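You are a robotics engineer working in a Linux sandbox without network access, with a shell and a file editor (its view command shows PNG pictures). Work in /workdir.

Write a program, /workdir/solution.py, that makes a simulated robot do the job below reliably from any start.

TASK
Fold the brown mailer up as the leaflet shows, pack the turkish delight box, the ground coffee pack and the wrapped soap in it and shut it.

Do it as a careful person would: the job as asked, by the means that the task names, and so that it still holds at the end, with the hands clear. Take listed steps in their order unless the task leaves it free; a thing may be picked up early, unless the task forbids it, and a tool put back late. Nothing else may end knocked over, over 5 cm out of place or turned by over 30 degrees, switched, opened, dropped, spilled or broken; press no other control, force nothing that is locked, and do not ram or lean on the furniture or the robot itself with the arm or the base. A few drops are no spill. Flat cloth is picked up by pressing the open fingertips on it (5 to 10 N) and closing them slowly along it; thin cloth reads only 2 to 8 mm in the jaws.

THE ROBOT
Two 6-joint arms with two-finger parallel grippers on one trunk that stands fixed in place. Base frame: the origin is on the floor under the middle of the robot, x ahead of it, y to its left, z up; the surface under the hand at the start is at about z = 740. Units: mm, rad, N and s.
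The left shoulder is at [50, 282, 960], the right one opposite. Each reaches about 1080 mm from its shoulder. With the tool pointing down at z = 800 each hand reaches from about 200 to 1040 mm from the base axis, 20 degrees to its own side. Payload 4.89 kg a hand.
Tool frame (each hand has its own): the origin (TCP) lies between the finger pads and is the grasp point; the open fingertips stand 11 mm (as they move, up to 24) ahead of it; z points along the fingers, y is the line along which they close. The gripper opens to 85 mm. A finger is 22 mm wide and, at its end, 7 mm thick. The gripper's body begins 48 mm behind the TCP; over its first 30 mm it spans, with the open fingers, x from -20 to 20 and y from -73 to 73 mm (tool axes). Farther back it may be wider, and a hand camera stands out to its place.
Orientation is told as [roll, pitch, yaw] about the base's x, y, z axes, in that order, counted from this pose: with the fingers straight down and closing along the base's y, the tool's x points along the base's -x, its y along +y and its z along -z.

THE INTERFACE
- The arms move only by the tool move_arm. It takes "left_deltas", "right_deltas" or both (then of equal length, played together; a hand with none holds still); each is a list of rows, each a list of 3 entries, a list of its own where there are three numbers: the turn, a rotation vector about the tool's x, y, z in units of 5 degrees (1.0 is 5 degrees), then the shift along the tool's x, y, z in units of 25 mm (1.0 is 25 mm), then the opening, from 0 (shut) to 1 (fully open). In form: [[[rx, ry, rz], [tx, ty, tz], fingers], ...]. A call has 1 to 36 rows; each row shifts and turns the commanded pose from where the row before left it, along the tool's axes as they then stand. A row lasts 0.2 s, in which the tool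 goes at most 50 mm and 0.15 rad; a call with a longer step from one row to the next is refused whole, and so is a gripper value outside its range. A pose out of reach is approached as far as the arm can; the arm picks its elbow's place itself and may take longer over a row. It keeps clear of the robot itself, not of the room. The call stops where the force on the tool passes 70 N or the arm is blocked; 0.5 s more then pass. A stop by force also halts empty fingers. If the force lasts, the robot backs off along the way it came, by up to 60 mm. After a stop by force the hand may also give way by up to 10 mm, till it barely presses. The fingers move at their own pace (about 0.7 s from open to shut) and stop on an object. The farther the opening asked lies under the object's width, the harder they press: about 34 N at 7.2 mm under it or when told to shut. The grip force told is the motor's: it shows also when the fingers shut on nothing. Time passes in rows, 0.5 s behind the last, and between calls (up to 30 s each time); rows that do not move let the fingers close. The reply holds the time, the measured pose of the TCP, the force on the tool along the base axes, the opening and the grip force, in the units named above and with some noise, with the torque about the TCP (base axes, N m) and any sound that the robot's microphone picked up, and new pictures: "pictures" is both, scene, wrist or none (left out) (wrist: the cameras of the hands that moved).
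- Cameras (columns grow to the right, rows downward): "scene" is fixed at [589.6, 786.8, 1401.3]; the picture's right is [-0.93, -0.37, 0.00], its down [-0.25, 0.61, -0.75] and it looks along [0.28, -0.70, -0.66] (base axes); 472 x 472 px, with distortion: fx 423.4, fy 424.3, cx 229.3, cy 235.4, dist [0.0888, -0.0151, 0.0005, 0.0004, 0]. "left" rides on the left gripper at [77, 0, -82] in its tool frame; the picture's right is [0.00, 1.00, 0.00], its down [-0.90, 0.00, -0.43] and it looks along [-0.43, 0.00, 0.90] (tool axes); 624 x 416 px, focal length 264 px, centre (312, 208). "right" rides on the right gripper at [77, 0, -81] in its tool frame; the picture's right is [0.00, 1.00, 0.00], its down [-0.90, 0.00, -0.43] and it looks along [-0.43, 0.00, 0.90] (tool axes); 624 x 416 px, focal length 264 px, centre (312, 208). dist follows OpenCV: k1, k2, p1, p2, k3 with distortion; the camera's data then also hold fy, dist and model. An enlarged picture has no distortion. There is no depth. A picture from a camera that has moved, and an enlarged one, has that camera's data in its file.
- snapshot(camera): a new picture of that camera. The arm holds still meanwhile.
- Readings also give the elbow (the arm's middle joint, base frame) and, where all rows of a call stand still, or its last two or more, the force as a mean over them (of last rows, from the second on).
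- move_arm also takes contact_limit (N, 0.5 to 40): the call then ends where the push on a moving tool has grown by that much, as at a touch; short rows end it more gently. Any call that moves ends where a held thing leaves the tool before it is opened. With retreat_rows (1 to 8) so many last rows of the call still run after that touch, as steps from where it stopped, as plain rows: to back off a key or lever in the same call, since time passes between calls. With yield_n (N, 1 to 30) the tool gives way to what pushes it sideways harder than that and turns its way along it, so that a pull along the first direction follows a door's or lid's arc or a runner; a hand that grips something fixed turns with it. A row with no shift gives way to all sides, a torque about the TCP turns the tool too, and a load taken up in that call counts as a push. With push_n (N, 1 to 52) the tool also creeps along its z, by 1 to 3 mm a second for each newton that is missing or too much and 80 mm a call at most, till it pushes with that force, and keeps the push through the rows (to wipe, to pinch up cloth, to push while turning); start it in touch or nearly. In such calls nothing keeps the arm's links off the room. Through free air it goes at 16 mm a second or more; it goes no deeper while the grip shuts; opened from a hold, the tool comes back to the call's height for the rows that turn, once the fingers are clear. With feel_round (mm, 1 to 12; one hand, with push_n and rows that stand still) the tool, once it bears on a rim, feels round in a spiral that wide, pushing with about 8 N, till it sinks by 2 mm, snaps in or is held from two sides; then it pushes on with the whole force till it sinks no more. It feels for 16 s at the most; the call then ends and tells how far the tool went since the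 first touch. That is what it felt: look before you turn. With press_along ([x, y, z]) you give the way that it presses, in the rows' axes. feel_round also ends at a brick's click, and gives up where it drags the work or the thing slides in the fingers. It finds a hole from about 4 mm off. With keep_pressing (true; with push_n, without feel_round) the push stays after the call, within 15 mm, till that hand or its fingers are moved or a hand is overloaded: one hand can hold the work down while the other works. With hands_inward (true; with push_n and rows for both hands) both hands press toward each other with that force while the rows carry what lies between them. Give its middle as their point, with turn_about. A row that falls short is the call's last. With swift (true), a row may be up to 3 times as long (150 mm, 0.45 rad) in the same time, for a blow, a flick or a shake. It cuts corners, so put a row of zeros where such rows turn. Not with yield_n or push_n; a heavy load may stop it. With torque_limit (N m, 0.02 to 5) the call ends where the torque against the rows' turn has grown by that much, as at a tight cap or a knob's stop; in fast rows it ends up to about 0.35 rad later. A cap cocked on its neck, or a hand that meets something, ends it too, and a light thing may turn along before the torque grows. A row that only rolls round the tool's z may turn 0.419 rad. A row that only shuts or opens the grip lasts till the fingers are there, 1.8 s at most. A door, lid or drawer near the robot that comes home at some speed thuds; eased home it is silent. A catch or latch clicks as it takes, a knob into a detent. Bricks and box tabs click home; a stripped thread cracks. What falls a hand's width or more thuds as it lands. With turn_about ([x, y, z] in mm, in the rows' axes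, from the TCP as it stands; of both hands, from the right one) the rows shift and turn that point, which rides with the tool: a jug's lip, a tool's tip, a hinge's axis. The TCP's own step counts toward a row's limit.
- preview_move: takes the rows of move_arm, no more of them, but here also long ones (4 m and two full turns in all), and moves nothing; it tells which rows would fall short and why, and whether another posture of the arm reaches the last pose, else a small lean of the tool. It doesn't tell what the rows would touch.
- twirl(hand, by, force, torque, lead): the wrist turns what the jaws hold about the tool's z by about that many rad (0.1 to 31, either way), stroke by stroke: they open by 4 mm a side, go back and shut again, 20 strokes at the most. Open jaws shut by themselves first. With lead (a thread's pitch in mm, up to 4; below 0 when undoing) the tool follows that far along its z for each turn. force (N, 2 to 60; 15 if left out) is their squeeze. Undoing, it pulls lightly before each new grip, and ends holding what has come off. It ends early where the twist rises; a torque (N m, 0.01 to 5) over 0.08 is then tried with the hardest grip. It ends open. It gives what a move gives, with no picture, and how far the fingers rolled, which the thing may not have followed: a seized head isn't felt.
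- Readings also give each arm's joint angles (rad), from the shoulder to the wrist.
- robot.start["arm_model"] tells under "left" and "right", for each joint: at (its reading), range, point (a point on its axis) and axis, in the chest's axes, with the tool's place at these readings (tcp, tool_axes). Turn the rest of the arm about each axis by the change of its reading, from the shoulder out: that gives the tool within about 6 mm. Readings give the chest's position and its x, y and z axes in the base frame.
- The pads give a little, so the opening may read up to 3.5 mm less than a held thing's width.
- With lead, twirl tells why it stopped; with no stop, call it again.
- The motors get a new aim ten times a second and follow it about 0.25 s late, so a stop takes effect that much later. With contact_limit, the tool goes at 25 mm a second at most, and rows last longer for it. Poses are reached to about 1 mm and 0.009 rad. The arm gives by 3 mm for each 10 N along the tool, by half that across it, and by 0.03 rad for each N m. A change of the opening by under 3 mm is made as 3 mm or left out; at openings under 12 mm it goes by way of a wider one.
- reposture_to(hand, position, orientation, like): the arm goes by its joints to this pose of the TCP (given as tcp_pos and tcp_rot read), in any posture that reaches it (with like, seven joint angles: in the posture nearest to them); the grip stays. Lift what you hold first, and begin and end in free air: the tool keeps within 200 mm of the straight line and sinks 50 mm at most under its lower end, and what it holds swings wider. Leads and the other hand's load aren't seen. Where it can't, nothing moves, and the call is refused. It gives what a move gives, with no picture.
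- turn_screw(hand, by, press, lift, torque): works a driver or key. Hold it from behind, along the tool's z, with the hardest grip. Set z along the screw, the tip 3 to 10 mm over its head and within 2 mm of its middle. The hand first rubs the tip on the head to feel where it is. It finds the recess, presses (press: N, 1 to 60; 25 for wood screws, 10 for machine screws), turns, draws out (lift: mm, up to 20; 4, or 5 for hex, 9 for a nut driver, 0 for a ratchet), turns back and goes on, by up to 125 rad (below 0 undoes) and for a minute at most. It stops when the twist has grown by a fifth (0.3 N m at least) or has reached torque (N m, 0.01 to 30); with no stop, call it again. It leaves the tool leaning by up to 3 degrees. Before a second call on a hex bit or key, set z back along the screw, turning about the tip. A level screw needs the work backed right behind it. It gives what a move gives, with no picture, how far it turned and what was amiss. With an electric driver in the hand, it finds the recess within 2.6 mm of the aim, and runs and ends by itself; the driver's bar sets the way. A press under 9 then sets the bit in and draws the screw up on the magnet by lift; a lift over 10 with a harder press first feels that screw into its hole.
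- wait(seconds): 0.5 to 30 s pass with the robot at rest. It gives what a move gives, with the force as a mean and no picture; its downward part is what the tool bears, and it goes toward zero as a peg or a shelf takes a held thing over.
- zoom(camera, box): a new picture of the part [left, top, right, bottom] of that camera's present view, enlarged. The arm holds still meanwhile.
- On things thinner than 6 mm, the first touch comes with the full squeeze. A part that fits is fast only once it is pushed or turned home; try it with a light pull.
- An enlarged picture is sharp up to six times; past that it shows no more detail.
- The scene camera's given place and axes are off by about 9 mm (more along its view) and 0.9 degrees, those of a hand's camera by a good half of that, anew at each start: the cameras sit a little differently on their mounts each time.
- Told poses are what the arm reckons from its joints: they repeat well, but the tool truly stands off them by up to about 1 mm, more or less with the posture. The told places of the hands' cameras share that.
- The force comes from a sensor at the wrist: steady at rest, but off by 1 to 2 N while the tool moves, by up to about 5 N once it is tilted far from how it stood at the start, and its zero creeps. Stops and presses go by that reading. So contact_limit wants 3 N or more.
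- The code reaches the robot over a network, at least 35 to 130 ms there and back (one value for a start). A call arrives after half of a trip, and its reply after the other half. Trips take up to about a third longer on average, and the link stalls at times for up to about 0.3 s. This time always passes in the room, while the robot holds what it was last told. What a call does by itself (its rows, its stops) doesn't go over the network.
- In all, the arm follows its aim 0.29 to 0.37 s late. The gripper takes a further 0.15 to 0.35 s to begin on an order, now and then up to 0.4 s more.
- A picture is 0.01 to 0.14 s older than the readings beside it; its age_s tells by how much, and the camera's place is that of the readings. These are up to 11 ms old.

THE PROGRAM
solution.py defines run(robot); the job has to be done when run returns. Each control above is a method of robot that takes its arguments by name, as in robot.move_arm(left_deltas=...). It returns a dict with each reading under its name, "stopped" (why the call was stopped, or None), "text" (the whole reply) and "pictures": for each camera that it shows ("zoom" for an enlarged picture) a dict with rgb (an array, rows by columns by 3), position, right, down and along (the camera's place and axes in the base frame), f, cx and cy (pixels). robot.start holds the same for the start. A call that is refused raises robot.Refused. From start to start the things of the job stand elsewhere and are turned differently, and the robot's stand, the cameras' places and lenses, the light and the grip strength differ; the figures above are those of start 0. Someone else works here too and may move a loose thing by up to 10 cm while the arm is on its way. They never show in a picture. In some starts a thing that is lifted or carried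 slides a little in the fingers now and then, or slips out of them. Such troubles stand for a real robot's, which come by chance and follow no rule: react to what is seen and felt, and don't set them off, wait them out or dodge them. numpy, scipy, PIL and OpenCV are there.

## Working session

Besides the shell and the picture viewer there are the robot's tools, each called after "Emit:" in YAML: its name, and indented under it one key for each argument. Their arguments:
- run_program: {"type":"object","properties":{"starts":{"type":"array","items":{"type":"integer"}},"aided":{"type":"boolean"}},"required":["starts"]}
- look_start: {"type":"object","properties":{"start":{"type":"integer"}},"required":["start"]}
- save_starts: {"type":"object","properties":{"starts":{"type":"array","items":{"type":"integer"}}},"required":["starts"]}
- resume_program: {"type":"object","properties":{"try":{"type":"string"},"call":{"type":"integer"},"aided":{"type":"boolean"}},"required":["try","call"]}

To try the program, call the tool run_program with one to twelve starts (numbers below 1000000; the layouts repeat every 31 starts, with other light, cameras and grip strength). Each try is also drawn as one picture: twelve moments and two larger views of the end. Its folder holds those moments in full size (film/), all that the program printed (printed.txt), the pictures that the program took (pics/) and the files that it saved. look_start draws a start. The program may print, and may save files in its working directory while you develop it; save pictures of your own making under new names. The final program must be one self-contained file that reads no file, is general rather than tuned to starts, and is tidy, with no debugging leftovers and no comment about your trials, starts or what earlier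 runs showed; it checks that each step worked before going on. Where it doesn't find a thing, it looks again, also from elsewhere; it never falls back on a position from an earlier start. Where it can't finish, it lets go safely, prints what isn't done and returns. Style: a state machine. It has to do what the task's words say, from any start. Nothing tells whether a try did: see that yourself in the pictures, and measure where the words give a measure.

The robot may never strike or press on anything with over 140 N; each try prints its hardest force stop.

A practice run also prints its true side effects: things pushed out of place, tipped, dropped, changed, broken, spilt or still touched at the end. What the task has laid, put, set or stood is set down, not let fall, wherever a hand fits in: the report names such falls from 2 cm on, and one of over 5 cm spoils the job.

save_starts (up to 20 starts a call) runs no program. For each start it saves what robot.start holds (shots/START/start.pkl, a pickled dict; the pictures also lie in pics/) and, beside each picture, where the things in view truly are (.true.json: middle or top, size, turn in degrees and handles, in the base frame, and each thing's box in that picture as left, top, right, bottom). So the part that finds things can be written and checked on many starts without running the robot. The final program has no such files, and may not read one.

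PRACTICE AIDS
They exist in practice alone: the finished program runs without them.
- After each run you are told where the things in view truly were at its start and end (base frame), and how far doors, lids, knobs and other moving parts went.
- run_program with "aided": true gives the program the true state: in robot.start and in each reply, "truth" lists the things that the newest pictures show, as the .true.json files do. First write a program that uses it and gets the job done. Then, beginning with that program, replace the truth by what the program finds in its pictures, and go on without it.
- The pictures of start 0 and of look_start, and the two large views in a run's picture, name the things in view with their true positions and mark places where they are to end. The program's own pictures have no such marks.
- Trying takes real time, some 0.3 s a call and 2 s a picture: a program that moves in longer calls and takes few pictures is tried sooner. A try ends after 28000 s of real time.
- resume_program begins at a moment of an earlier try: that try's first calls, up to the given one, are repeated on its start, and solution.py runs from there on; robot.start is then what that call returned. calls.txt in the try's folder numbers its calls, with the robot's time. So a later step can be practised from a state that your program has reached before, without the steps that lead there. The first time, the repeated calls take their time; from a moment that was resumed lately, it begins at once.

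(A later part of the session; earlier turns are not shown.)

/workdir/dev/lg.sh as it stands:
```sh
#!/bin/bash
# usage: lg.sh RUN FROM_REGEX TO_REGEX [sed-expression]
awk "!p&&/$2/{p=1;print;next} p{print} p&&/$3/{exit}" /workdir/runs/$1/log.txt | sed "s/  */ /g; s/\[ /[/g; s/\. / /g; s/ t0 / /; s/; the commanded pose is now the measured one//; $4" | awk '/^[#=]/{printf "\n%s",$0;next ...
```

Emit:
run_program:
  starts: [12,16,17,18,19,21,22,23]
  aided: true

```text
start 12: the program ran to its end; ended at 515 s after 401 calls; force stops 0; side effects: none; picture: runs/025_start12/film.png
truly, at the start (base frame, mm): brown mailer middle [792.0, 238.0, 741.0], turned -90.0 degrees; turkish delight box middle [710.0, -120.0, 755.0], turned -90.0 degrees; brown mailer inside top [796.0, 238.0, 743.0], turned -90.0 degrees; ground coffee pack middle [775.0, -215.0, 754.0], turned -90.0 degrees; wrapped soap middle [835.0, -115.0, 754.0], turned -90.0 degrees; cream goods tray middle [770.0, -165.0, 747.0], turned -90.0 degrees; brown mailer left front ear middle [701.0, 361.0, 741.0], turned to -0.0 degrees (shut 90.0, open 0.0); brown mailer front wall middle [699.0, 239.0, 741.0], turned to 0.0 degrees (shut 90.0, open 0.0); brown mailer left outer wall middle [793.0, 368.0, 741.0], turned to 0.0 degrees (shut 90.0, open 0.0); brown mailer left wall top middle [793.0, 403.0, 741.0], turned to 0.0 degrees (shut 90.0, open 0.0); brown mailer left inner wall middle [793.0, 437.0, 741.0], turned to 0.0 degrees (shut 90.0, open 0.0); orange napkin middle [1019.0, -367.0, 758.0], its own corners [[1028.0, -348.0, 741.0], [1121.0, -392.0, 741.0], [931.0, -357.0, 780.0], [883.0, -353.0, 741.0]], 22% lying open; brown mailer left back ear middle [884.0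, 360.0, 741.0], turned to 0.0 degrees (shut 90.0, open 0.0); brown mailer right front ear middle [699.0, 116.0, 741.0], turned to -0.0 degrees (shut 90.0, open 0.0); brown mailer back wall middle [885.0, 238.0, 741.0], turned to -0.0 degrees (shut 90.0, open 0.0); brown mailer right outer wall middle [791.0, 108.0, 741.0], turned to 0.0 degrees (shut 90.0, open 0.0)
truly, at the end (base frame, mm): brown mailer right wall top middle [634.0, 38.0, 805.0], turned to 87.0 degrees (shut 90.0, open 0.0); brown mailer left wall top middle [640.0, 229.0, 804.0], turned to 93.0 degrees (shut 90.0, open 0.0); brown mailer right outer wall middle [634.0, 35.0, 773.0], turned to 89.6 degrees (shut 90.0, open 0.0); brown mailer left outer wall middle [640.0, 232.0, 773.0], turned to 89.6 degrees (shut 90.0, open 0.0); brown mailer right lid wing middle [635.0, 46.0, 779.0], turned to 89.0 degrees (shut 90.0, open 0.0); brown mailer right inner wall middle [634.0, 42.0, 774.0], turned to 92.3 degrees (shut 90.0, open 0.0); brown mailer left lid wing middle [640.0, 221.0, 779.0], turned to 89.0 degrees (shut 90.0, open 0.0); brown mailer left inner wall middle [640.0, 225.0, 773.0], turned to 86.4 degrees (shut 90.0, open 0.0); brown mailer lid middle [637.0, 133.0, 802.0], turned to 91.0 degrees (shut 90.0, open 0.0); brown mailer front wall middle [575.0, 135.0, 773.0], turned to 89.2 degrees (shut 90.0, open 0.0); brown mailer tuck flap middle [578.0, 135.0, 772.0], turned to 88.6 degrees (shut 90.0, open 0.0); brown mailer back wall middle [698.0, 132.0, 773.0], turned to 91.2 degrees (shut 90.0, open 0.0); cream goods tray middle [770.0, -165.0, 747.0], turned -90.0 degrees
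truly, parts that move: brown mailer left front ear turns from 90 (shut) to 0 (open) degrees: -0 at the start, -74.4 to 163.9 on the way, 89.5 at the end; brown mailer front wall turns from 90 (shut) to 0 (open) degrees: 0 at the start, -0.2 to 161.8 on the way, 89.2 at the end; brown mailer left outer wall turns from 90 (shut) to 0 (open) degrees: 0 at the start, -0.2 to 90.4 on the way, 89.6 at the end; brown mailer left wall top turns from 90 (shut) to 0 (open) degrees: 0 at the start, -0.8 to 99 on the way, 93 at the end; brown mailer left inner wall turns from 90 (shut) to 0 (open) degrees: 0 at the start, -0.1 to 99.7 on the way, 86.4 at the end; brown mailer left back ear turns from 90 (shut) to 0 (open) degrees: 0 at the start, -76.3 to 160.4 on the way, 89.5 at the end; brown mailer right front ear turns from 90 (shut) to 0 (open) degrees: -0 at the start, -74.4 to 167 on the way, 89.5 at the end; brown mailer back wall turns from 90 (shut) to 0 (open) degrees: -0 at the start, -0 to 162.1 on the way, 91.2 at the end
The mailer is folded, packed and shut.

start 16: the program ran to its end; ended at 552 s after 415 calls; force stops 0; side effects: none; picture: runs/025_start16/film.png
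truly, at the start (base frame, mm): brown mailer middle [772.0, 211.0, 741.0], turned -98.0 degrees; turkish delight box middle [710.0, -120.0, 755.0], turned -90.0 degrees; brown mailer inside top [776.0, 211.0, 743.0], turned -98.0 degrees; ground coffee pack middle [775.0, -215.0, 754.0], turned -90.0 degrees; wrapped soap middle [835.0, -115.0, 754.0], turned -90.0 degrees; brown mailer left front ear middle [698.0, 345.0, 741.0], turned to -0.0 degrees (shut 90.0, open 0.0); brown mailer front wall middle [680.0, 224.0, 741.0], turned to 0.0 degrees (shut 90.0, open 0.0); brown mailer left outer wall middle [790.0, 340.0, 741.0], turned to 0.0 degrees (shut 90.0, open 0.0); brown mailer left wall top middle [794.0, 375.0, 741.0], turned to 0.0 degrees (shut 90.0, open 0.0); brown mailer left inner wall middle [799.0, 409.0, 741.0], turned to 0.0 degrees (shut 90.0, open 0.0); cream goods tray middle [770.0, -165.0, 747.0], turned -90.0 degrees; brown mailer right front ear middle [664.0, 103.0, 741.0], turned to -0.0 degrees (shut 90.0, open 0.0); brown mailer left back ear middle [879.0, 320.0, 741.0], turned to 0.0 degrees (shut 90.0, open 0.0); brown mailer back wall middle [864.0, 199.0, 741.0], turned to -0.0 degrees (shut 90.0, open 0.0); brown mailer right inner wall middle [744.0, 14.0, 741.0], turned to 0.0 degrees (shut 90.0, open 0.0); brown mailer right outer wall middle [754.0, 83.0, 741.0], turned to 0.0 degrees (shut 90.0, open 0.0)
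truly, at the end (base frame, mm): brown mailer left wall top middle [642.0, 227.0, 804.0], turned to 90.5 degrees (shut 90.0, open 0.0); brown mailer right wall top middle [643.0, 37.0, 805.0], turned to 88.6 degrees (shut 90.0, open 0.0); brown mailer left outer wall middle [642.0, 230.0, 773.0], turned to 89.6 degrees (shut 90.0, open 0.0); brown mailer right outer wall middle [643.0, 33.0, 773.0], turned to 89.6 degrees (shut 90.0, open 0.0); brown mailer left lid wing middle [642.0, 219.0, 779.0], turned to 89.0 degrees (shut 90.0, open 0.0); brown mailer right lid wing middle [643.0, 44.0, 779.0], turned to 89.0 degrees (shut 90.0, open 0.0); brown mailer left inner wall middle [642.0, 223.0, 773.0], turned to 88.8 degrees (shut 90.0, open 0.0); brown mailer right inner wall middle [643.0, 40.0, 774.0], turned to 90.7 degrees (shut 90.0, open 0.0); brown mailer lid middle [643.0, 132.0, 803.0], turned to 90.5 degrees (shut 90.0, open 0.0); brown mailer tuck flap middle [584.0, 132.0, 773.0], turned to 89.1 degrees (shut 90.0, open 0.0); brown mailer front wall middle [581.0, 132.0, 773.0], turned to 89.2 degrees (shut 90.0, open 0.0); cream goods tray middle [770.0, -165.0, 747.0], turned -90.0 degrees; brown mailer back wall middle [703.0, 132.0, 773.0], turned to 91.2 degrees (shut 90.0, open 0.0)
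truly, parts that move: brown mailer left front ear turns from 90 (shut) to 0 (open) degrees: -0 at the start, -77.2 to 164.6 on the way, 89.5 at the end; brown mailer front wall turns from 90 (shut) to 0 (open) degrees: 0 at the start, -0.7 to 162.4 on the way, 89.2 at the end; brown mailer left outer wall turns from 90 (shut) to 0 (open) degrees: 0 at the start, 0 to 90.4 on the way, 89.6 at the end; brown mailer left wall top turns from 90 (shut) to 0 (open) degrees: 0 at the start, -0.8 to 99.4 on the way, 90.5 at the end; brown mailer left inner wall turns from 90 (shut) to 0 (open) degrees: 0 at the start, 0 to 110.7 on the way, 88.8 at the end; brown mailer right front ear turns from 90 (shut) to 0 (open) degrees: -0 at the start, -77.2 to 163.9 on the way, 89.5 at the end; brown mailer left back ear turns from 90 (shut) to 0 (open) degrees: 0 at the start, -78 to 159.2 on the way, 89.5 at the end; brown mailer back wall turns from 90 (shut) to 0 (open) degrees: -0 at the start, -0 to 162.5 on the way, 91.2 at the end
The mailer is folded, packed and shut.

start 17: the program ran to its end; ended at 557 s after 433 calls; force stops 0; side effects: none; picture: runs/025_start17/film.png
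truly, at the start (base frame, mm): brown mailer middle [756.0, 217.0, 741.0], turned -75.0 degrees; turkish delight box middle [710.0, -120.0, 755.0], turned -90.0 degrees; brown mailer inside top [760.0, 218.0, 743.0], turned -75.0 degrees; ground coffee pack middle [775.0, -215.0, 754.0], turned -90.0 degrees; wrapped soap middle [835.0, -115.0, 754.0], turned -90.0 degrees; cream goods tray middle [770.0, -165.0, 747.0], turned -90.0 degrees; brown mailer left front ear middle [636.0, 313.0, 741.0], turned to -0.0 degrees (shut 90.0, open 0.0); brown mailer left wall top middle [714.0, 377.0, 741.0], turned to 0.0 degrees (shut 90.0, open 0.0); brown mailer left outer wall middle [723.0, 343.0, 741.0], turned to 0.0 degrees (shut 90.0, open 0.0); brown mailer left inner wall middle [706.0, 410.0, 741.0], turned to 0.0 degrees (shut 90.0, open 0.0); brown mailer left back ear middle [814.0, 359.0, 741.0], turned to 0.0 degrees (shut 90.0, open 0.0); brown mailer front wall middle [666.0, 194.0, 741.0], turned to 0.0 degrees (shut 90.0, open 0.0); brown mailer right inner wall middle [806.0, 25.0, 741.0], turned to 0.0 degrees (shut 90.0, open 0.0); brown mailer back wall middle [846.0, 241.0, 741.0], turned to -0.0 degrees (shut 90.0, open 0.0); orange napkin middle [1019.0, -367.0, 758.0], its own corners [[1027.0, -348.0, 741.0], [1121.0, -393.0, 741.0], [931.0, -357.0, 780.0], [883.0, -353.0, 741.0]], 22% lying open; brown mailer right wall top middle [797.0, 58.0, 741.0], turned to 0.0 degrees (shut 90.0, open 0.0)
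truly, at the end (base frame, mm): brown mailer right wall top middle [637.0, 41.0, 805.0], turned to 82.7 degrees (shut 90.0, open 0.0); brown mailer left wall top middle [640.0, 232.0, 805.0], turned to 84.9 degrees (shut 90.0, open 0.0); brown mailer right outer wall middle [637.0, 38.0, 773.0], turned to 89.6 degrees (shut 90.0, open 0.0); brown mailer left outer wall middle [640.0, 235.0, 773.0], turned to 89.6 degrees (shut 90.0, open 0.0); brown mailer right lid wing middle [637.0, 49.0, 779.0], turned to 89.0 degrees (shut 90.0, open 0.0); brown mailer right inner wall middle [637.0, 45.0, 774.0], turned to 96.6 degrees (shut 90.0, open 0.0); brown mailer left lid wing middle [640.0, 224.0, 779.0], turned to 89.0 degrees (shut 90.0, open 0.0); brown mailer left inner wall middle [640.0, 228.0, 774.0], turned to 94.4 degrees (shut 90.0, open 0.0); brown mailer lid middle [639.0, 137.0, 802.0], turned to 90.7 degrees (shut 90.0, open 0.0); brown mailer front wall middle [577.0, 138.0, 773.0], turned to 89.1 degrees (shut 90.0, open 0.0); brown mailer tuck flap middle [580.0, 138.0, 772.0], turned to 88.9 degrees (shut 90.0, open 0.0); brown mailer back wall middle [699.0, 136.0, 773.0], turned to 91.2 degrees (shut 90.0, open 0.0); cream goods tray middle [770.0, -165.0, 747.0], turned -90.0 degrees
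truly, parts that move: brown mailer left front ear turns from 90 (shut) to 0 (open) degrees: -0 at the start, -75.4 to 163.6 on the way, 89.5 at the end; brown mailer left wall top turns from 90 (shut) to 0 (open) degrees: 0 at the start, -0.8 to 99 on the way, 84.9 at the end; brown mailer left outer wall turns from 90 (shut) to 0 (open) degrees: 0 at the start, -0.8 to 90.4 on the way, 89.6 at the end; brown mailer left inner wall turns from 90 (shut) to 0 (open) degrees: 0 at the start, 0 to 110.2 on the way, 94.4 at the end; brown mailer left back ear turns from 90 (shut) to 0 (open) degrees: 0 at the start, -77.6 to 159.9 on the way, 89.5 at the end; brown mailer front wall turns from 90 (shut) to 0 (open) degrees: 0 at the start, -0.5 to 162 on the way, 89.1 at the end; brown mailer right inner wall turns from 90 (shut) to 0 (open) degrees: 0 at the start, -0.1 to 109.8 on the way, 96.6 at the end; brown mailer back wall turns from 90 (shut) to 0 (open) degrees: -0 at the start, -0 to 162.3 on the way, 91.2 at the end
Trouble in packing the goods: the turkish delight box slipped out of the right hand
The mailer is folded, packed and shut.

start 18: the program ran to its end; ended at 97 s after 77 calls; force stops 0; side effects: none; picture: runs/025_start18/film.png
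truly, at the start (base frame, mm): brown mailer middle [749.0, 243.0, 741.0], turned -114.0 degrees; turkish delight box middle [710.0, -120.0, 755.0], turned -90.0 degrees; brown mailer inside top [753.0, 242.0, 743.0], turned -114.0 degrees; ground coffee pack middle [775.0, -215.0, 754.0], turned -90.0 degrees; wrapped soap middle [835.0, -115.0, 754.0], turned -90.0 degrees; brown mailer front wall middle [664.0, 281.0, 741.0], turned to 0.0 degrees (shut 90.0, open 0.0); brown mailer left front ear middle [715.0, 392.0, 741.0], turned to -0.0 degrees (shut 90.0, open 0.0); brown mailer left outer wall middle [802.0, 362.0, 741.0], turned to 0.0 degrees (shut 90.0, open 0.0); brown mailer right front ear middle [615.0, 169.0, 741.0], turned to -0.0 degrees (shut 90.0, open 0.0); brown mailer left wall top middle [816.0, 394.0, 741.0], turned to 0.0 degrees (shut 90.0, open 0.0); brown mailer left inner wall middle [830.0, 425.0, 741.0], turned to 0.0 degrees (shut 90.0, open 0.0); brown mailer right outer wall middle [696.0, 125.0, 741.0], turned to 0.0 degrees (shut 90.0, open 0.0); brown mailer back wall middle [834.0, 205.0, 741.0], turned to -0.0 degrees (shut 90.0, open 0.0); brown mailer left back ear middle [883.0, 318.0, 741.0], turned to 0.0 degrees (shut 90.0, open 0.0); brown mailer right wall top middle [682.0, 93.0, 741.0], turned to 0.0 degrees (shut 90.0, open 0.0); brown mailer right inner wall middle [668.0, 61.0, 741.0], turned to 0.0 degrees (shut 90.0, open 0.0)
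truly, at the end (base frame, mm): brown mailer middle [635.0, 222.0, 742.0], turned -98.0 degrees; turkish delight box middle [710.0, -120.0, 755.0], turned -90.0 degrees; brown mailer inside top [639.0, 222.0, 743.0], turned -98.0 degrees; ground coffee pack middle [775.0, -215.0, 754.0], turned -90.0 degrees; wrapped soap middle [835.0, -115.0, 754.0], turned -90.0 degrees; brown mailer right inner wall middle [608.0, 25.0, 742.0], turned to 0.0 degrees (shut 90.0, open 0.0); brown mailer left inner wall middle [663.0, 419.0, 742.0], turned to -0.1 degrees (shut 90.0, open 0.0); brown mailer right wall top middle [612.0, 59.0, 742.0], turned to -0.0 degrees (shut 90.0, open 0.0); brown mailer left wall top middle [659.0, 385.0, 742.0], turned to 0.0 degrees (shut 90.0, open 0.0); brown mailer left outer wall middle [654.0, 351.0, 742.0], turned to 0.0 degrees (shut 90.0, open 0.0); brown mailer right outer wall middle [617.0, 94.0, 742.0], turned to 0.0 degrees (shut 90.0, open 0.0); brown mailer left front ear middle [562.0, 356.0, 742.0], turned to 0.4 degrees (shut 90.0, open 0.0); brown mailer right front ear middle [528.0, 114.0, 742.0], turned to 0.4 degrees (shut 90.0, open 0.0); brown mailer right back ear middle [709.0, 88.0, 742.0], turned to 0.4 degrees (shut 90.0, open 0.0); brown mailer left back ear middle [743.0, 331.0, 742.0], turned to 0.4 degrees (shut 90.0, open 0.0); brown mailer front wall middle [544.0, 235.0, 742.0], turned to 0.3 degrees (shut 90.0, open 0.0)
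truly, parts that move: brown mailer front wall turns from 90 (shut) to 0 (open) degrees: 0 at the start, 0 to 0.3 on the way, 0.3 at the end; brown mailer left front ear turns from 90 (shut) to 0 (open) degrees: -0 at the start, -0 to 0.4 on the way, 0.4 at the end; brown mailer left outer wall turns from 90 (shut) to 0 (open) degrees: 0 at the start, 0 to 0 on the way, 0 at the end; brown mailer right front ear turns from 90 (shut) to 0 (open) degrees: -0 at the start, -0 to 0.4 on the way, 0.4 at the end; brown mailer left wall top turns from 90 (shut) to 0 (open) degrees: 0 at the start, 0 to 0 on the way, 0 at the end; brown mailer left inner wall turns from 90 (shut) to 0 (open) degrees: 0 at the start, -0.1 to 0 on the way, -0.1 at the end; brown mailer right outer wall turns from 90 (shut) to 0 (open) degrees: 0 at the start, 0 to 0 on the way, 0 at the end; brown mailer back wall turns from 90 (shut) to 0 (open) degrees: -0 at the start, -0 to -0 on the way, 0 at the end
Trouble in creasing the back wall: a pose is out of reach
Trouble in withdrawing: a pose is out of reach
Trouble in creasing the back wall: a pose is out of reach
Trouble in creasing the back wall: a pose is out of reach
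Not done: creasing the back wall; standing the back wall up; standing the front wall up; folding the ears in; rolling the side walls over the ears; packing the goods; creasing the tuck flap; shutting the lid

start 19: the program ran to its end; ended at 593 s after 460 calls; force stops 0; side effects: none; picture: runs/025_start19/film.png
truly, at the start (base frame, mm): brown mailer middle [734.0, 331.0, 741.0], turned -60.0 degrees; turkish delight box middle [661.0, -53.0, 755.0], turned -93.0 degrees; brown mailer inside top [737.0, 333.0, 743.0], turned -60.0 degrees; ground coffee pack middle [720.0, -151.0, 754.0], turned -93.0 degrees; wrapped soap middle [786.0, -55.0, 754.0], turned -93.0 degrees; cream goods tray middle [718.0, -101.0, 747.0], turned -93.0 degrees; brown mailer left front ear middle [593.0, 391.0, 741.0], turned to -0.0 degrees (shut 90.0, open 0.0); brown mailer left outer wall middle [669.0, 444.0, 741.0], turned to 0.0 degrees (shut 90.0, open 0.0); brown mailer front wall middle [654.0, 285.0, 741.0], turned to 0.0 degrees (shut 90.0, open 0.0); brown mailer left wall top middle [651.0, 474.0, 741.0], turned to 0.0 degrees (shut 90.0, open 0.0); brown mailer left inner wall middle [634.0, 504.0, 741.0], turned to 0.0 degrees (shut 90.0, open 0.0); brown mailer left back ear middle [752.0, 483.0, 741.0], turned to 0.0 degrees (shut 90.0, open 0.0); brown mailer back wall middle [815.0, 378.0, 741.0], turned to -0.0 degrees (shut 90.0, open 0.0); brown mailer right front ear middle [716.0, 179.0, 741.0], turned to -0.0 degrees (shut 90.0, open 0.0); brown mailer right outer wall middle [799.0, 219.0, 741.0], turned to 0.0 degrees (shut 90.0, open 0.0); brown mailer left lid wing middle [839.0, 519.0, 741.0], turned to 0.0 degrees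 (shut 90.0, open 0.0)
truly, at the end (base frame, mm): brown mailer middle [644.0, 203.0, 741.0], turned -91.0 degrees; turkish delight box middle [643.0, 257.0, 754.0], turned 179.0 degrees; brown mailer inside top [648.0, 203.0, 743.0], turned -91.0 degrees; ground coffee pack middle [664.0, 175.0, 753.0], turned -92.0 degrees; wrapped soap middle [614.0, 178.0, 753.0], turned -92.0 degrees; brown mailer right lid wing middle [657.0, 111.0, 852.0], turned to 79.0 degrees (shut 90.0, open 0.0); brown mailer left lid wing middle [661.0, 294.0, 852.0], turned to 78.8 degrees (shut 90.0, open 0.0); brown mailer right wall top middle [641.0, 108.0, 805.0], turned to 86.6 degrees (shut 90.0, open 0.0); brown mailer left wall top middle [646.0, 298.0, 805.0], turned to 88.0 degrees (shut 90.0, open 0.0); brown mailer right outer wall middle [641.0, 105.0, 773.0], turned to 89.6 degrees (shut 90.0, open 0.0); brown mailer left outer wall middle [646.0, 302.0, 773.0], turned to 89.6 degrees (shut 90.0, open 0.0); brown mailer right inner wall middle [641.0, 112.0, 774.0], turned to 92.7 degrees (shut 90.0, open 0.0); brown mailer left inner wall middle [646.0, 294.0, 774.0], turned to 91.3 degrees (shut 90.0, open 0.0); brown mailer tuck flap middle [629.0, 203.0, 919.0], turned to 58.7 degrees (shut 90.0, open 0.0); brown mailer lid middle [680.0, 202.0, 860.0], turned to 21.7 degrees (shut 90.0, open 0.0); cream goods tray middle [718.0, -101.0, 747.0], turned -93.0 degrees
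truly, parts that move: brown mailer left front ear turns from 90 (shut) to 0 (open) degrees: -0 at the start, -76.5 to 160.8 on the way, 89.5 at the end; brown mailer left outer wall turns from 90 (shut) to 0 (open) degrees: 0 at the start, 0 to 90.4 on the way, 89.6 at the end; brown mailer front wall turns from 90 (shut) to 0 (open) degrees: 0 at the start, -0.5 to 162.3 on the way, 90 at the end; brown mailer left wall top turns from 90 (shut) to 0 (open) degrees: 0 at the start, -0.8 to 98.5 on the way, 88 at the end; brown mailer left inner wall turns from 90 (shut) to 0 (open) degrees: 0 at the start, 0 to 110.2 on the way, 91.3 at the end; brown mailer left back ear turns from 90 (shut) to 0 (open) degrees: 0 at the start, -78.4 to 157.4 on the way, 89.5 at the end; brown mailer back wall turns from 90 (shut) to 0 (open) degrees: -0 at the start, -0.1 to 162.6 on the way, 91.2 at the end; brown mailer right front ear turns from 90 (shut) to 0 (open) degrees: -0 at the start, -76.5 to 164.4 on the way, 89.5 at the end
Trouble in finding the mailer and the goods: the tray is not to be seen
Trouble in shutting the lid: a pose is out of reach
Trouble in withdrawing: a pose is out of reach
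Trouble in shutting the lid: the right hand missed the wing
Trouble in shutting the lid: the right hand missed the wing
Not done: shutting the lid

start 21: the program ran to its end; ended at 97 s after 77 calls; force stops 0; side effects: none; picture: runs/025_start21/film.png
truly, at the start (base frame, mm): brown mailer middle [744.0, 212.0, 741.0], turned -109.0 degrees; turkish delight box middle [710.0, -170.0, 755.0], turned -90.0 degrees; brown mailer inside top [748.0, 211.0, 743.0], turned -109.0 degrees; ground coffee pack middle [775.0, -265.0, 754.0], turned -90.0 degrees; wrapped soap middle [835.0, -165.0, 754.0], turned -90.0 degrees; brown mailer front wall middle [657.0, 243.0, 741.0], turned to 0.0 degrees (shut 90.0, open 0.0); brown mailer right front ear middle [617.0, 127.0, 741.0], turned to -0.0 degrees (shut 90.0, open 0.0); brown mailer left front ear middle [698.0, 358.0, 741.0], turned to -0.0 degrees (shut 90.0, open 0.0); brown mailer right outer wall middle [702.0, 90.0, 741.0], turned to 0.0 degrees (shut 90.0, open 0.0); brown mailer right wall top middle [690.0, 57.0, 741.0], turned to 0.0 degrees (shut 90.0, open 0.0); brown mailer left outer wall middle [787.0, 335.0, 741.0], turned to 0.0 degrees (shut 90.0, open 0.0); brown mailer right inner wall middle [679.0, 24.0, 741.0], turned to 0.0 degrees (shut 90.0, open 0.0); brown mailer back wall middle [832.0, 182.0, 741.0], turned to -0.0 degrees (shut 90.0, open 0.0); brown mailer left wall top middle [799.0, 368.0, 741.0], turned to 0.0 degrees (shut 90.0, open 0.0); brown mailer right back ear middle [791.0, 67.0, 741.0], turned to 0.0 degrees (shut 90.0, open 0.0); brown mailer left inner wall middle [810.0, 400.0, 741.0], turned to 0.0 degrees (shut 90.0, open 0.0)
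truly, at the end (base frame, mm): brown mailer middle [633.0, 226.0, 741.0], turned -96.0 degrees; turkish delight box middle [710.0, -170.0, 755.0], turned -90.0 degrees; brown mailer inside top [637.0, 226.0, 743.0], turned -96.0 degrees; ground coffee pack middle [775.0, -265.0, 754.0], turned -90.0 degrees; wrapped soap middle [835.0, -165.0, 754.0], turned -90.0 degrees; brown mailer right inner wall middle [613.0, 28.0, 742.0], turned to -0.0 degrees (shut 90.0, open 0.0); brown mailer left inner wall middle [654.0, 424.0, 742.0], turned to -0.1 degrees (shut 90.0, open 0.0); brown mailer right wall top middle [616.0, 62.0, 742.0], turned to -0.0 degrees (shut 90.0, open 0.0); brown mailer left wall top middle [650.0, 390.0, 742.0], turned to -0.0 degrees (shut 90.0, open 0.0); brown mailer left front ear middle [554.0, 357.0, 742.0], turned to 0.4 degrees (shut 90.0, open 0.0); brown mailer right outer wall middle [620.0, 97.0, 742.0], turned to 0.1 degrees (shut 90.0, open 0.0); brown mailer left outer wall middle [646.0, 355.0, 742.0], turned to 0.0 degrees (shut 90.0, open 0.0); brown mailer right front ear middle [529.0, 114.0, 742.0], turned to 0.1 degrees (shut 90.0, open 0.0); brown mailer right back ear middle [712.0, 95.0, 742.0], turned to 0.4 degrees (shut 90.0, open 0.0); brown mailer left back ear middle [737.0, 338.0, 742.0], turned to 0.4 degrees (shut 90.0, open 0.0); brown mailer front wall middle [541.0, 236.0, 742.0], turned to 0.4 degrees (shut 90.0, open 0.0)
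truly, parts that move: brown mailer front wall turns from 90 (shut) to 0 (open) degrees: 0 at the start, 0 to 0.4 on the way, 0.4 at the end; brown mailer right front ear turns from 90 (shut) to 0 (open) degrees: -0 at the start, -0 to 0.1 on the way, 0.1 at the end; brown mailer left front ear turns from 90 (shut) to 0 (open) degrees: -0 at the start, -0 to 0.4 on the way, 0.4 at the end; brown mailer right outer wall turns from 90 (shut) to 0 (open) degrees: 0 at the start, 0 to 0.1 on the way, 0.1 at the end; brown mailer right wall top turns from 90 (shut) to 0 (open) degrees: 0 at the start, -0.1 to 0 on the way, -0 at the end; brown mailer left outer wall turns from 90 (shut) to 0 (open) degrees: 0 at the start, 0 to 0.1 on the way, 0 at the end; brown mailer right inner wall turns from 90 (shut) to 0 (open) degrees: 0 at the start, 0 to 0 on the way, -0 at the end; brown mailer back wall turns from 90 (shut) to 0 (open) degrees: -0 at the start, -0 to -0 on the way, 0 at the end
Trouble in creasing the back wall: a pose is out of reach
Trouble in withdrawing: a pose is out of reach
Trouble in creasing the back wall: a pose is out of reach
Trouble in withdrawing: a pose is out of reach
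Trouble in creasing the back wall: a pose is out of reach
Trouble in withdrawing: a pose is out of reach
Not done: creasing the back wall; standing the back wall up; standing the front wall up; folding the ears in; rolling the side walls over the ears; packing the goods; creasing the tuck flap; shutting the lid

start 22: the program ran to its end; ended at 618 s after 499 calls; force stops 0; side effects: none; picture: runs/025_start22/film.png
truly, at the start (base frame, mm): brown mailer middle [742.0, 226.0, 741.0], turned -83.0 degrees; turkish delight box middle [710.0, -120.0, 755.0], turned -90.0 degrees; brown mailer inside top [746.0, 227.0, 743.0], turned -83.0 degrees; ground coffee pack middle [775.0, -215.0, 754.0], turned -90.0 degrees; wrapped soap middle [835.0, -115.0, 754.0], turned -90.0 degrees; brown mailer front wall middle [650.0, 215.0, 741.0], turned to 0.0 degrees (shut 90.0, open 0.0); brown mailer left front ear middle [636.0, 336.0, 741.0], turned to -0.0 degrees (shut 90.0, open 0.0); brown mailer right front ear middle [666.0, 93.0, 741.0], turned to -0.0 degrees (shut 90.0, open 0.0); cream goods tray middle [770.0, -165.0, 747.0], turned -90.0 degrees; brown mailer left outer wall middle [726.0, 355.0, 741.0], turned to 0.0 degrees (shut 90.0, open 0.0); brown mailer left wall top middle [722.0, 390.0, 741.0], turned to 0.0 degrees (shut 90.0, open 0.0); brown mailer right outer wall middle [758.0, 97.0, 741.0], turned to 0.0 degrees (shut 90.0, open 0.0); brown mailer left inner wall middle [717.0, 424.0, 741.0], turned to 0.0 degrees (shut 90.0, open 0.0); brown mailer right wall top middle [763.0, 62.0, 741.0], turned to 0.0 degrees (shut 90.0, open 0.0); brown mailer back wall middle [835.0, 238.0, 741.0], turned to -0.0 degrees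 (shut 90.0, open 0.0); brown mailer left back ear middle [818.0, 359.0, 741.0], turned to 0.0 degrees (shut 90.0, open 0.0)
truly, at the end (base frame, mm): brown mailer right wall top middle [640.0, 38.0, 805.0], turned to 88.7 degrees (shut 90.0, open 0.0); brown mailer left wall top middle [643.0, 228.0, 805.0], turned to 90.0 degrees (shut 90.0, open 0.0); brown mailer right outer wall middle [640.0, 35.0, 773.0], turned to 89.6 degrees (shut 90.0, open 0.0); brown mailer right lid wing middle [640.0, 46.0, 779.0], turned to 89.0 degrees (shut 90.0, open 0.0); brown mailer left outer wall middle [643.0, 232.0, 773.0], turned to 89.6 degrees (shut 90.0, open 0.0); brown mailer right inner wall middle [640.0, 42.0, 774.0], turned to 90.6 degrees (shut 90.0, open 0.0); brown mailer left lid wing middle [643.0, 221.0, 779.0], turned to 89.0 degrees (shut 90.0, open 0.0); brown mailer left inner wall middle [643.0, 225.0, 774.0], turned to 89.4 degrees (shut 90.0, open 0.0); brown mailer lid middle [642.0, 133.0, 802.0], turned to 90.9 degrees (shut 90.0, open 0.0); brown mailer front wall middle [580.0, 134.0, 773.0], turned to 89.2 degrees (shut 90.0, open 0.0); brown mailer tuck flap middle [583.0, 134.0, 772.0], turned to 88.7 degrees (shut 90.0, open 0.0); cream goods tray middle [770.0, -165.0, 747.0], turned -90.0 degrees; brown mailer back wall middle [703.0, 132.0, 773.0], turned to 91.2 degrees (shut 90.0, open 0.0)
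truly, parts that move: brown mailer front wall turns from 90 (shut) to 0 (open) degrees: 0 at the start, -0.1 to 161.9 on the way, 89.2 at the end; brown mailer left front ear turns from 90 (shut) to 0 (open) degrees: -0 at the start, -75 to 163.4 on the way, 89.5 at the end; brown mailer right front ear turns from 90 (shut) to 0 (open) degrees: -0 at the start, -75 to 164.8 on the way, 89.5 at the end; brown mailer left outer wall turns from 90 (shut) to 0 (open) degrees: 0 at the start, -1.5 to 90 on the way, 89.6 at the end; brown mailer left wall top turns from 90 (shut) to 0 (open) degrees: 0 at the start, -0.8 to 98.8 on the way, 90 at the end; brown mailer right outer wall turns from 90 (shut) to 0 (open) degrees: 0 at the start, 0 to 90.4 on the way, 89.6 at the end; brown mailer left inner wall turns from 90 (shut) to 0 (open) degrees: 0 at the start, 0 to 110.5 on the way, 89.4 at the end; brown mailer right wall top turns from 90 (shut) to 0 (open) degrees: 0 at the start, 0 to 99.2 on the way, 88.7 at the end
Trouble in rolling the side walls over the ears: the right inner wall does not lie against the outer one
Trouble in packing the goods: the turkish delight box is no longer where it was
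The mailer is folded, packed and shut.

start 23: the program ran to its end; ended at 485 s after 401 calls; force stops 0; side effects: none; picture: runs/025_start23/film.png
truly, at the start (base frame, mm): brown mailer middle [738.0, 239.0, 741.0], turned -76.0 degrees; turkish delight box middle [760.0, -120.0, 755.0], turned -90.0 degrees; brown mailer inside top [742.0, 240.0, 743.0], turned -76.0 degrees; ground coffee pack middle [825.0, -215.0, 754.0], turned -90.0 degrees; wrapped soap middle [885.0, -115.0, 754.0], turned -90.0 degrees; brown mailer left front ear middle [619.0, 335.0, 741.0], turned to -0.0 degrees (shut 90.0, open 0.0); brown mailer front wall middle [648.0, 217.0, 741.0], turned to 0.0 degrees (shut 90.0, open 0.0); brown mailer left outer wall middle [706.0, 365.0, 741.0], turned to 0.0 degrees (shut 90.0, open 0.0); brown mailer left wall top middle [697.0, 399.0, 741.0], turned to 0.0 degrees (shut 90.0, open 0.0); brown mailer left inner wall middle [689.0, 432.0, 741.0], turned to 0.0 degrees (shut 90.0, open 0.0); brown mailer right front ear middle [679.0, 98.0, 741.0], turned to -0.0 degrees (shut 90.0, open 0.0); cream goods tray middle [820.0, -165.0, 747.0], turned -90.0 degrees; brown mailer left back ear middle [797.0, 381.0, 741.0], turned to 0.0 degrees (shut 90.0, open 0.0); brown mailer back wall middle [828.0, 262.0, 741.0], turned to -0.0 degrees (shut 90.0, open 0.0); brown mailer right outer wall middle [770.0, 113.0, 741.0], turned to 0.0 degrees (shut 90.0, open 0.0); brown mailer right wall top middle [778.0, 80.0, 741.0], turned to 0.0 degrees (shut 90.0, open 0.0)
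truly, at the end (base frame, mm): brown mailer right wall top middle [694.0, 39.0, 805.0], turned to 81.9 degrees (shut 90.0, open 0.0); brown mailer left wall top middle [696.0, 230.0, 805.0], turned to 81.0 degrees (shut 90.0, open 0.0); brown mailer right outer wall middle [694.0, 36.0, 773.0], turned to 89.6 degrees (shut 90.0, open 0.0); brown mailer left outer wall middle [697.0, 233.0, 773.0], turned to 89.6 degrees (shut 90.0, open 0.0); brown mailer right lid wing middle [694.0, 47.0, 779.0], turned to 89.0 degrees (shut 90.0, open 0.0); brown mailer left lid wing middle [696.0, 222.0, 779.0], turned to 89.0 degrees (shut 90.0, open 0.0); brown mailer right inner wall middle [694.0, 43.0, 774.0], turned to 97.3 degrees (shut 90.0, open 0.0); brown mailer left inner wall middle [696.0, 226.0, 775.0], turned to 98.3 degrees (shut 90.0, open 0.0); brown mailer lid middle [695.0, 134.0, 803.0], turned to 90.3 degrees (shut 90.0, open 0.0); brown mailer tuck flap middle [636.0, 135.0, 773.0], turned to 89.3 degrees (shut 90.0, open 0.0); brown mailer front wall middle [633.0, 135.0, 773.0], turned to 89.1 degrees (shut 90.0, open 0.0); cream goods tray middle [820.0, -165.0, 747.0], turned -90.0 degrees; brown mailer back wall middle [756.0, 134.0, 773.0], turned to 91.2 degrees (shut 90.0, open 0.0)
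truly, parts that move: brown mailer left front ear turns from 90 (shut) to 0 (open) degrees: -0 at the start, -76.1 to 161.1 on the way, 89.6 at the end; brown mailer front wall turns from 90 (shut) to 0 (open) degrees: 0 at the start, -0.2 to 162.2 on the way, 89.1 at the end; brown mailer left outer wall turns from 90 (shut) to 0 (open) degrees: 0 at the start, -1.2 to 90.4 on the way, 89.6 at the end; brown mailer left wall top turns from 90 (shut) to 0 (open) degrees: 0 at the start, -0.8 to 99.2 on the way, 81 at the end; brown mailer left inner wall turns from 90 (shut) to 0 (open) degrees: 0 at the start, 0 to 109.7 on the way, 98.3 at the end; brown mailer right front ear turns from 90 (shut) to 0 (open) degrees: -0 at the start, -76.1 to 164.5 on the way, 89.6 at the end; brown mailer left back ear turns from 90 (shut) to 0 (open) degrees: 0 at the start, -75.9 to 158.4 on the way, 89.5 at the end; brown mailer back wall turns from 90 (shut) to 0 (open) degrees: -0 at the start, -0 to 162 on the way, 91.2 at the end
The mailer is folded, packed and shut.
```

```bash
cd /workdir
for r in 18 21 19; do echo "--- $r"; grep -A1 -m2 "out of reach" runs/025_start$r/log.txt | sed 's/  */ /g' | cut -c1-420; done; grep -E "TRAY|TABLE" runs/025_start19/log.txt
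```

```text
--- 18
 TEXT right hand out of reach, approached as far as the arm can: row 7 (row 7: the arm would meet the robot's body; short by 13.0 mm and 0.122 rad)
#45 t57 pinch r:[-163.1 -93.6 74.5] e[0. 0. 0.] F[1.7 1. 1.7] w39.5
--
TROUBLE Trouble('a pose is out of reach')
 TEXT right hand out of reach, approached as far as the arm can: row 4 (row 4: the arm would meet the robot's body; short by 39.0 mm and 0.0 rad)
--- 21
 TEXT right hand out of reach, approached as far as the arm can: row 7 (row 7: the arm would meet the robot's body; short by 14.0 mm and 0.122 rad)
#45 t57 pinch r:[-163.6 -94.9 75.1] e[0. 0. 0.] F[-1.2 0.7 1.6] w40.0
--
TROUBLE Trouble('a pose is out of reach')
 TEXT right hand out of reach, approached as far as the arm can: row 4 (row 4: the arm would meet the robot's body; short by 33.0 mm and 0.0 rad)
--- 19
 TEXT left hand out of reach, approached as far as the arm can: row 5 (row 5: joint 4 at its end (1 is at the shoulder); short by 11.0 mm and 0.0 rad)
#421 t542 leave_wing l:[-55.5 89. 101.9] e[0. 0. 0.] F[-1. 0.3 -4.2] w24.4
--
TROUBLE Trouble('a pose is out of reach')
#423 t544 back_off r:[-25.2 -69.1 279.8] e[ 0.4 -0.7 0.1] F[0.1 0.1 0.5] w64.1
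  TABLE (576.1,0.0,-0.3)
  TRAY None ([718.0, -101.0, 747.0], -93.0)
  TRAY None ([718.0, -101.0, 747.0], -93.0)
  TRAY None ([718.0, -101.0, 747.0], -93.0)
  TABLE (574.9,0.0,-0.4)
  TRAY None ([718.0, -101.0, 747.0], -93.0)
  TRAY (726.3,-98.4,-4.0) ([718.0, -101.0, 747.0], -93.0)
```

```bash
cd /workdir; S='s/ [LR]*[BFIO][WTE]=[0-9]*//g; s/ [LR]WT=[0-9]*//g; s/ FW=[0-9]*//; s/TEXT.*//'; W=210 dev/lg.sh 025_start19 "== shut" "XXX" "$S" | head -26; sed -n 32,47p dev/rep.py | cut -c1-240; sed -n 134,146p dev/rep.py | cut -c1-240
```

```text
== shut at call 399 t0
#400 t506 look l:[-38.3 70.6 224.9] e[-0.3 0.6 -0.1] F[-0.3 0.2 -0.3] w85.3 | SEE #401 left (642.0,204.6,-1.5) score 0.109 0.5s err [-2 2.6 0.2] LID=-3/-3 LLW=-7/1 WRONG | SEE #401 left (642.0,204.6,-1.5) score
#403 t511 hold_wing l:[10 190.2 215.3] e[-0 0.2 0.3] F[-1 -0.4 0.1] w49.9 | (645,202,-2.0) LID=-3 RLW=6 TF=58
#405 t514 pinch l:[74.6 144.3 173 ] e[-0.2 0.1 0.1] F[-1.1 0.3 0.1] w80.0 | (645,202,-2.0) LID=-3 RLW=6 TF=58
#407 t517 pinch l:[69.3 121.7 134.2] e[-0.5 -0.1 0.1] F[-0.6 0.1 0.8] w80.0 | (645,202,-2.0) LID=-3 RLW=6 TF=58
#409 t520 pinch l:[70.2 122 133.7] e[0.4 0.2 -0.4] F[0.4 -0.1 -0.4] w2.9 | (643,201,-1.2) LLW=-7 LID=-3 RLW=7 TF=58
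#411 t526 enter_wings l:[30.6 84.3 135.6] e[-0.1 0.7 -0.6] F[-0.2 1 -2.6] w2.9 r:[30.5 -83.7 137 ] e[-0.2 -0.1 0.8] F[-0.9 0.6 0.6] w2.9 | (642,206,-2.6) LLW=97 LID=-3 RLW=95 TF=58
#413 t529 enter_wings l:[-12.5 84 89 ] e[-0.1 0.3 -0.6] F[-1.3 1.4 -5.4] w2.9 r:[-12.3 -83.8 91.4] e[0.1 -0.1 1.8] F[0.1 2.8 2.4] w2.9 | (643,205,-2.0) LLW=96 LID=43 RLW=96 TF=58
#415 t533 leave_wing r:[-80.5 -189.7 170.3] e[-0.5 0.3 0.3] F[-0.1 1.9 -0.2] w24.1 | (644,205,-2.0) LLW=96 LID=43 RLW=88 TF=58
#417 t537 take_lid r:[-19.5 4.4 157.1] e[-0.4 0.4 -0.4] F[0.5 -0.2 1.3] w72.8 | (644,205,-1.0) LLW=96 LID=43 RLW=88 TF=58
#419 t539 take_lid r:[-30.1 3.9 142.2] e[0.1 -0.1 0.2] F[-0.1 0.5 1.6] w51.6 | (644,205,-1.0) LLW=96 LID=43 RLW=88 TF=66 | 
#421 t542 leave_wing l:[-55.5 89 101.9] e[0 0 0.] F[-1 0.3 -4.2] w24.4 | (644,204,-1.0) LLW=88 LID=43 RLW=88 TF=66 |TROUBLE Trouble('a pose is out of reach')
#423 t544 back_off r:[-25.2 -69.1 279.8] e[0.4 -0.7 0.1] F[0.1 0.1 0.5] w64.1 | (644,203,-1.0) LLW=79 LID=22 RLW=79 TF=59 | 
#425 t546 back_off l:[-60.5 88.8 104.1] e[0 0 0.] F[-1.2 0.6 -3.7] w36.8 | (644,203,-1.0) LLW=79 LID=22 RLW=79 TF=59
#427 t549 park r:[-49.6 -199.3 175.2] e[0.4 0.7 0.2] F[0.3 1.2 0.3] w85.3
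#428 t552 park l:[-50 199.9 175.3] e[0 -0.1 0.3] F[-0.5 -0 -0.6] w84.7
== shut at call 428 t552
#429 t554 look r:[-38.8 -69.4 224.6] e[-0.8 0.6 -0.4] F[0.1 0.5 0.2] w85.3 | SEE #430 right (641.8,205.2,-1.7) score 0.125 1.0s err [-2.2 2.2 -0.3] LID=19/22 TF=77/59 WRONG
#432 t556 look r:[-38.1 -70.4 225.2] e[-0.1 -0.4 0.2] F[0.3 0.5 0.3] w85.3 | SEE #433 right (642.1,205.2,-1.6) score 0.129 0.6s err [-1.9 2.2 -0.1] LID=23/22 RLW=11/79 WRONG
#435 t559 hold_wing r:[9.7 -190.2 214.9] e[-0.3 -0.2 -0.1] F[-0.1 0.9 0.4] w49.6 | (644,203,-1.5) LLW=79 LID=22 RLW=79 TF=59
#437 t562 pinch r:[10.5 -143 161.5] e[0.3 0.5 0.3] F[0.1 2.1 -0.2] w80.0 | (644,203,-1.5) LLW=79 LID=22 RLW=79 TF=59
#439 t565 pinch r:[29.2 -121.2 126.9] e[0.3 0.2 0.2] F[-0.5 1.9 0.1] w80.0 | (644,203,-1.5) LLW=79 LID=22 RLW=79 TF=59
#441 t568 pinch r:[28.5 -121.7 126.9] e[-0.3 -0.3 0.1] F[0 1.9 -0.3] w0.0 | (644,203,-1.5) LLW=79 LID=22 RLW=79 TF=59 |TROUBLE Trouble('the right hand missed the wing')
#443 t570 back_off r:[-4.6 -191.5 258 ] e[-0.2 -0.8 0 ] F[-0.1 1.7 -0.2] w0.0 | (644,203,-1.5) LLW=79 LID=22 RLW=79 TF=59
#445 t574 park r:[-49.6 -199.4 175.2] e[0.4 0.6 0.2] F[0.2 0.8 0.4] w84.7
def arm_points(h,p,R):
    "shoulder, elbow, wrist points of the UR arm, and the share of its reach in use"
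    s=1 if h=='left' else -1; B=V(60,420*s,960); W=p-242*R[:,2]; d=(W-B)[:2]; r=np.linalg.norm(d)
    a=np.arctan2(d[1],d[0])+s*np.arcsin(min(1,134/r)); u=V(np.cos(a),np.sin(a),0); n=V(-u[1],u[0],0)
    a5=np.cross(R[:,2],n); sing=np.linalg.norm(a5); a5/=sing
    P5=W-100*a5; P4=P5+s*127*n; q=V((P4-B)@u,P4[2]-B[2]); D=np.linalg.norm(q)
    c=np.clip((425**2+D*D-391**2)/(2*425*D),-1,1); e=np.arctan2(q[1],q[0])+np.arccos(c)
    E=B+425*(u*np.cos(e)+V(0,0,1)*np.sin(e))-7*s*n
    x6=a5; roll=np.arctan2(np.cross(-x6,R[:,0])@R[:,2],-x6@R[:,0])
    return dict(B=B,E=E,P4=P4,P5=P5,W=W,reach=D/815,roll=deg(roll),sing=sing,n=n*s,a5=a5)
def arm_caps(h,p,R):
    A=arm_points(h,p,R); z=R[:,2]
    return A,[(A['B']-138*A['n'],A['E']-131*A['n'],56),(A['E'],A['E']-131*A['n'],58),(A['E'],A['P4'],42),(A['P4']-20*0*A['n'],A['P5'],42),(A['P5']-22*A['a5'],A['W'],42),(A['W']-22*z,A['W']+90*z,41)]
def segdist(a,b,c,d):
    t=np.linspace(0,1,25)[:,None]; P=a+(b-a)*t; u=d-c; s=np.clip((P-c)@u/(u@u),0,1)[:,None]
    return np.linalg.norm(P-(c+u*s),axis=1).min()
    def arms(s):
        C={}
        for h in H:
            p,R=s.pose(h); A,caps=arm_caps(h,p,R); C[h]=caps[2:]+[(p-140*R[:,2],p-60*R[:,2],40)]
            if A['reach']>0.985: s.note(h+' REACH',A['reach'])
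            if abs(A['roll'])>168: s.note(h+' ROLL',abs(A['roll']))
            if A['sing']<0.3: s.note(h+' SINGULAR',1-A['sing'])
            for i,(a,b,r) in enumerate(caps):
                k=s.m.body(f'{h}arm{i}').mocapid[0]; s.d.mocap_pos[k]=(a+b)/2000; q=np.zeros(4); mujoco.mju_quatZ2Vec(q,b-a); s.d.mocap_quat[k]=q
                for e in(a,b):
                    if e[0]+r>s.edge and e[2]-r<770: s.note(h+' ARM LOW',770-e[2]+r)
        gap=min(segdist(a,b,c,d)-r-q for a,b,r in C['left'] for c,d,q in C['right'])
        if gap<20: s.note('ARMS NEAR',-gap)
```

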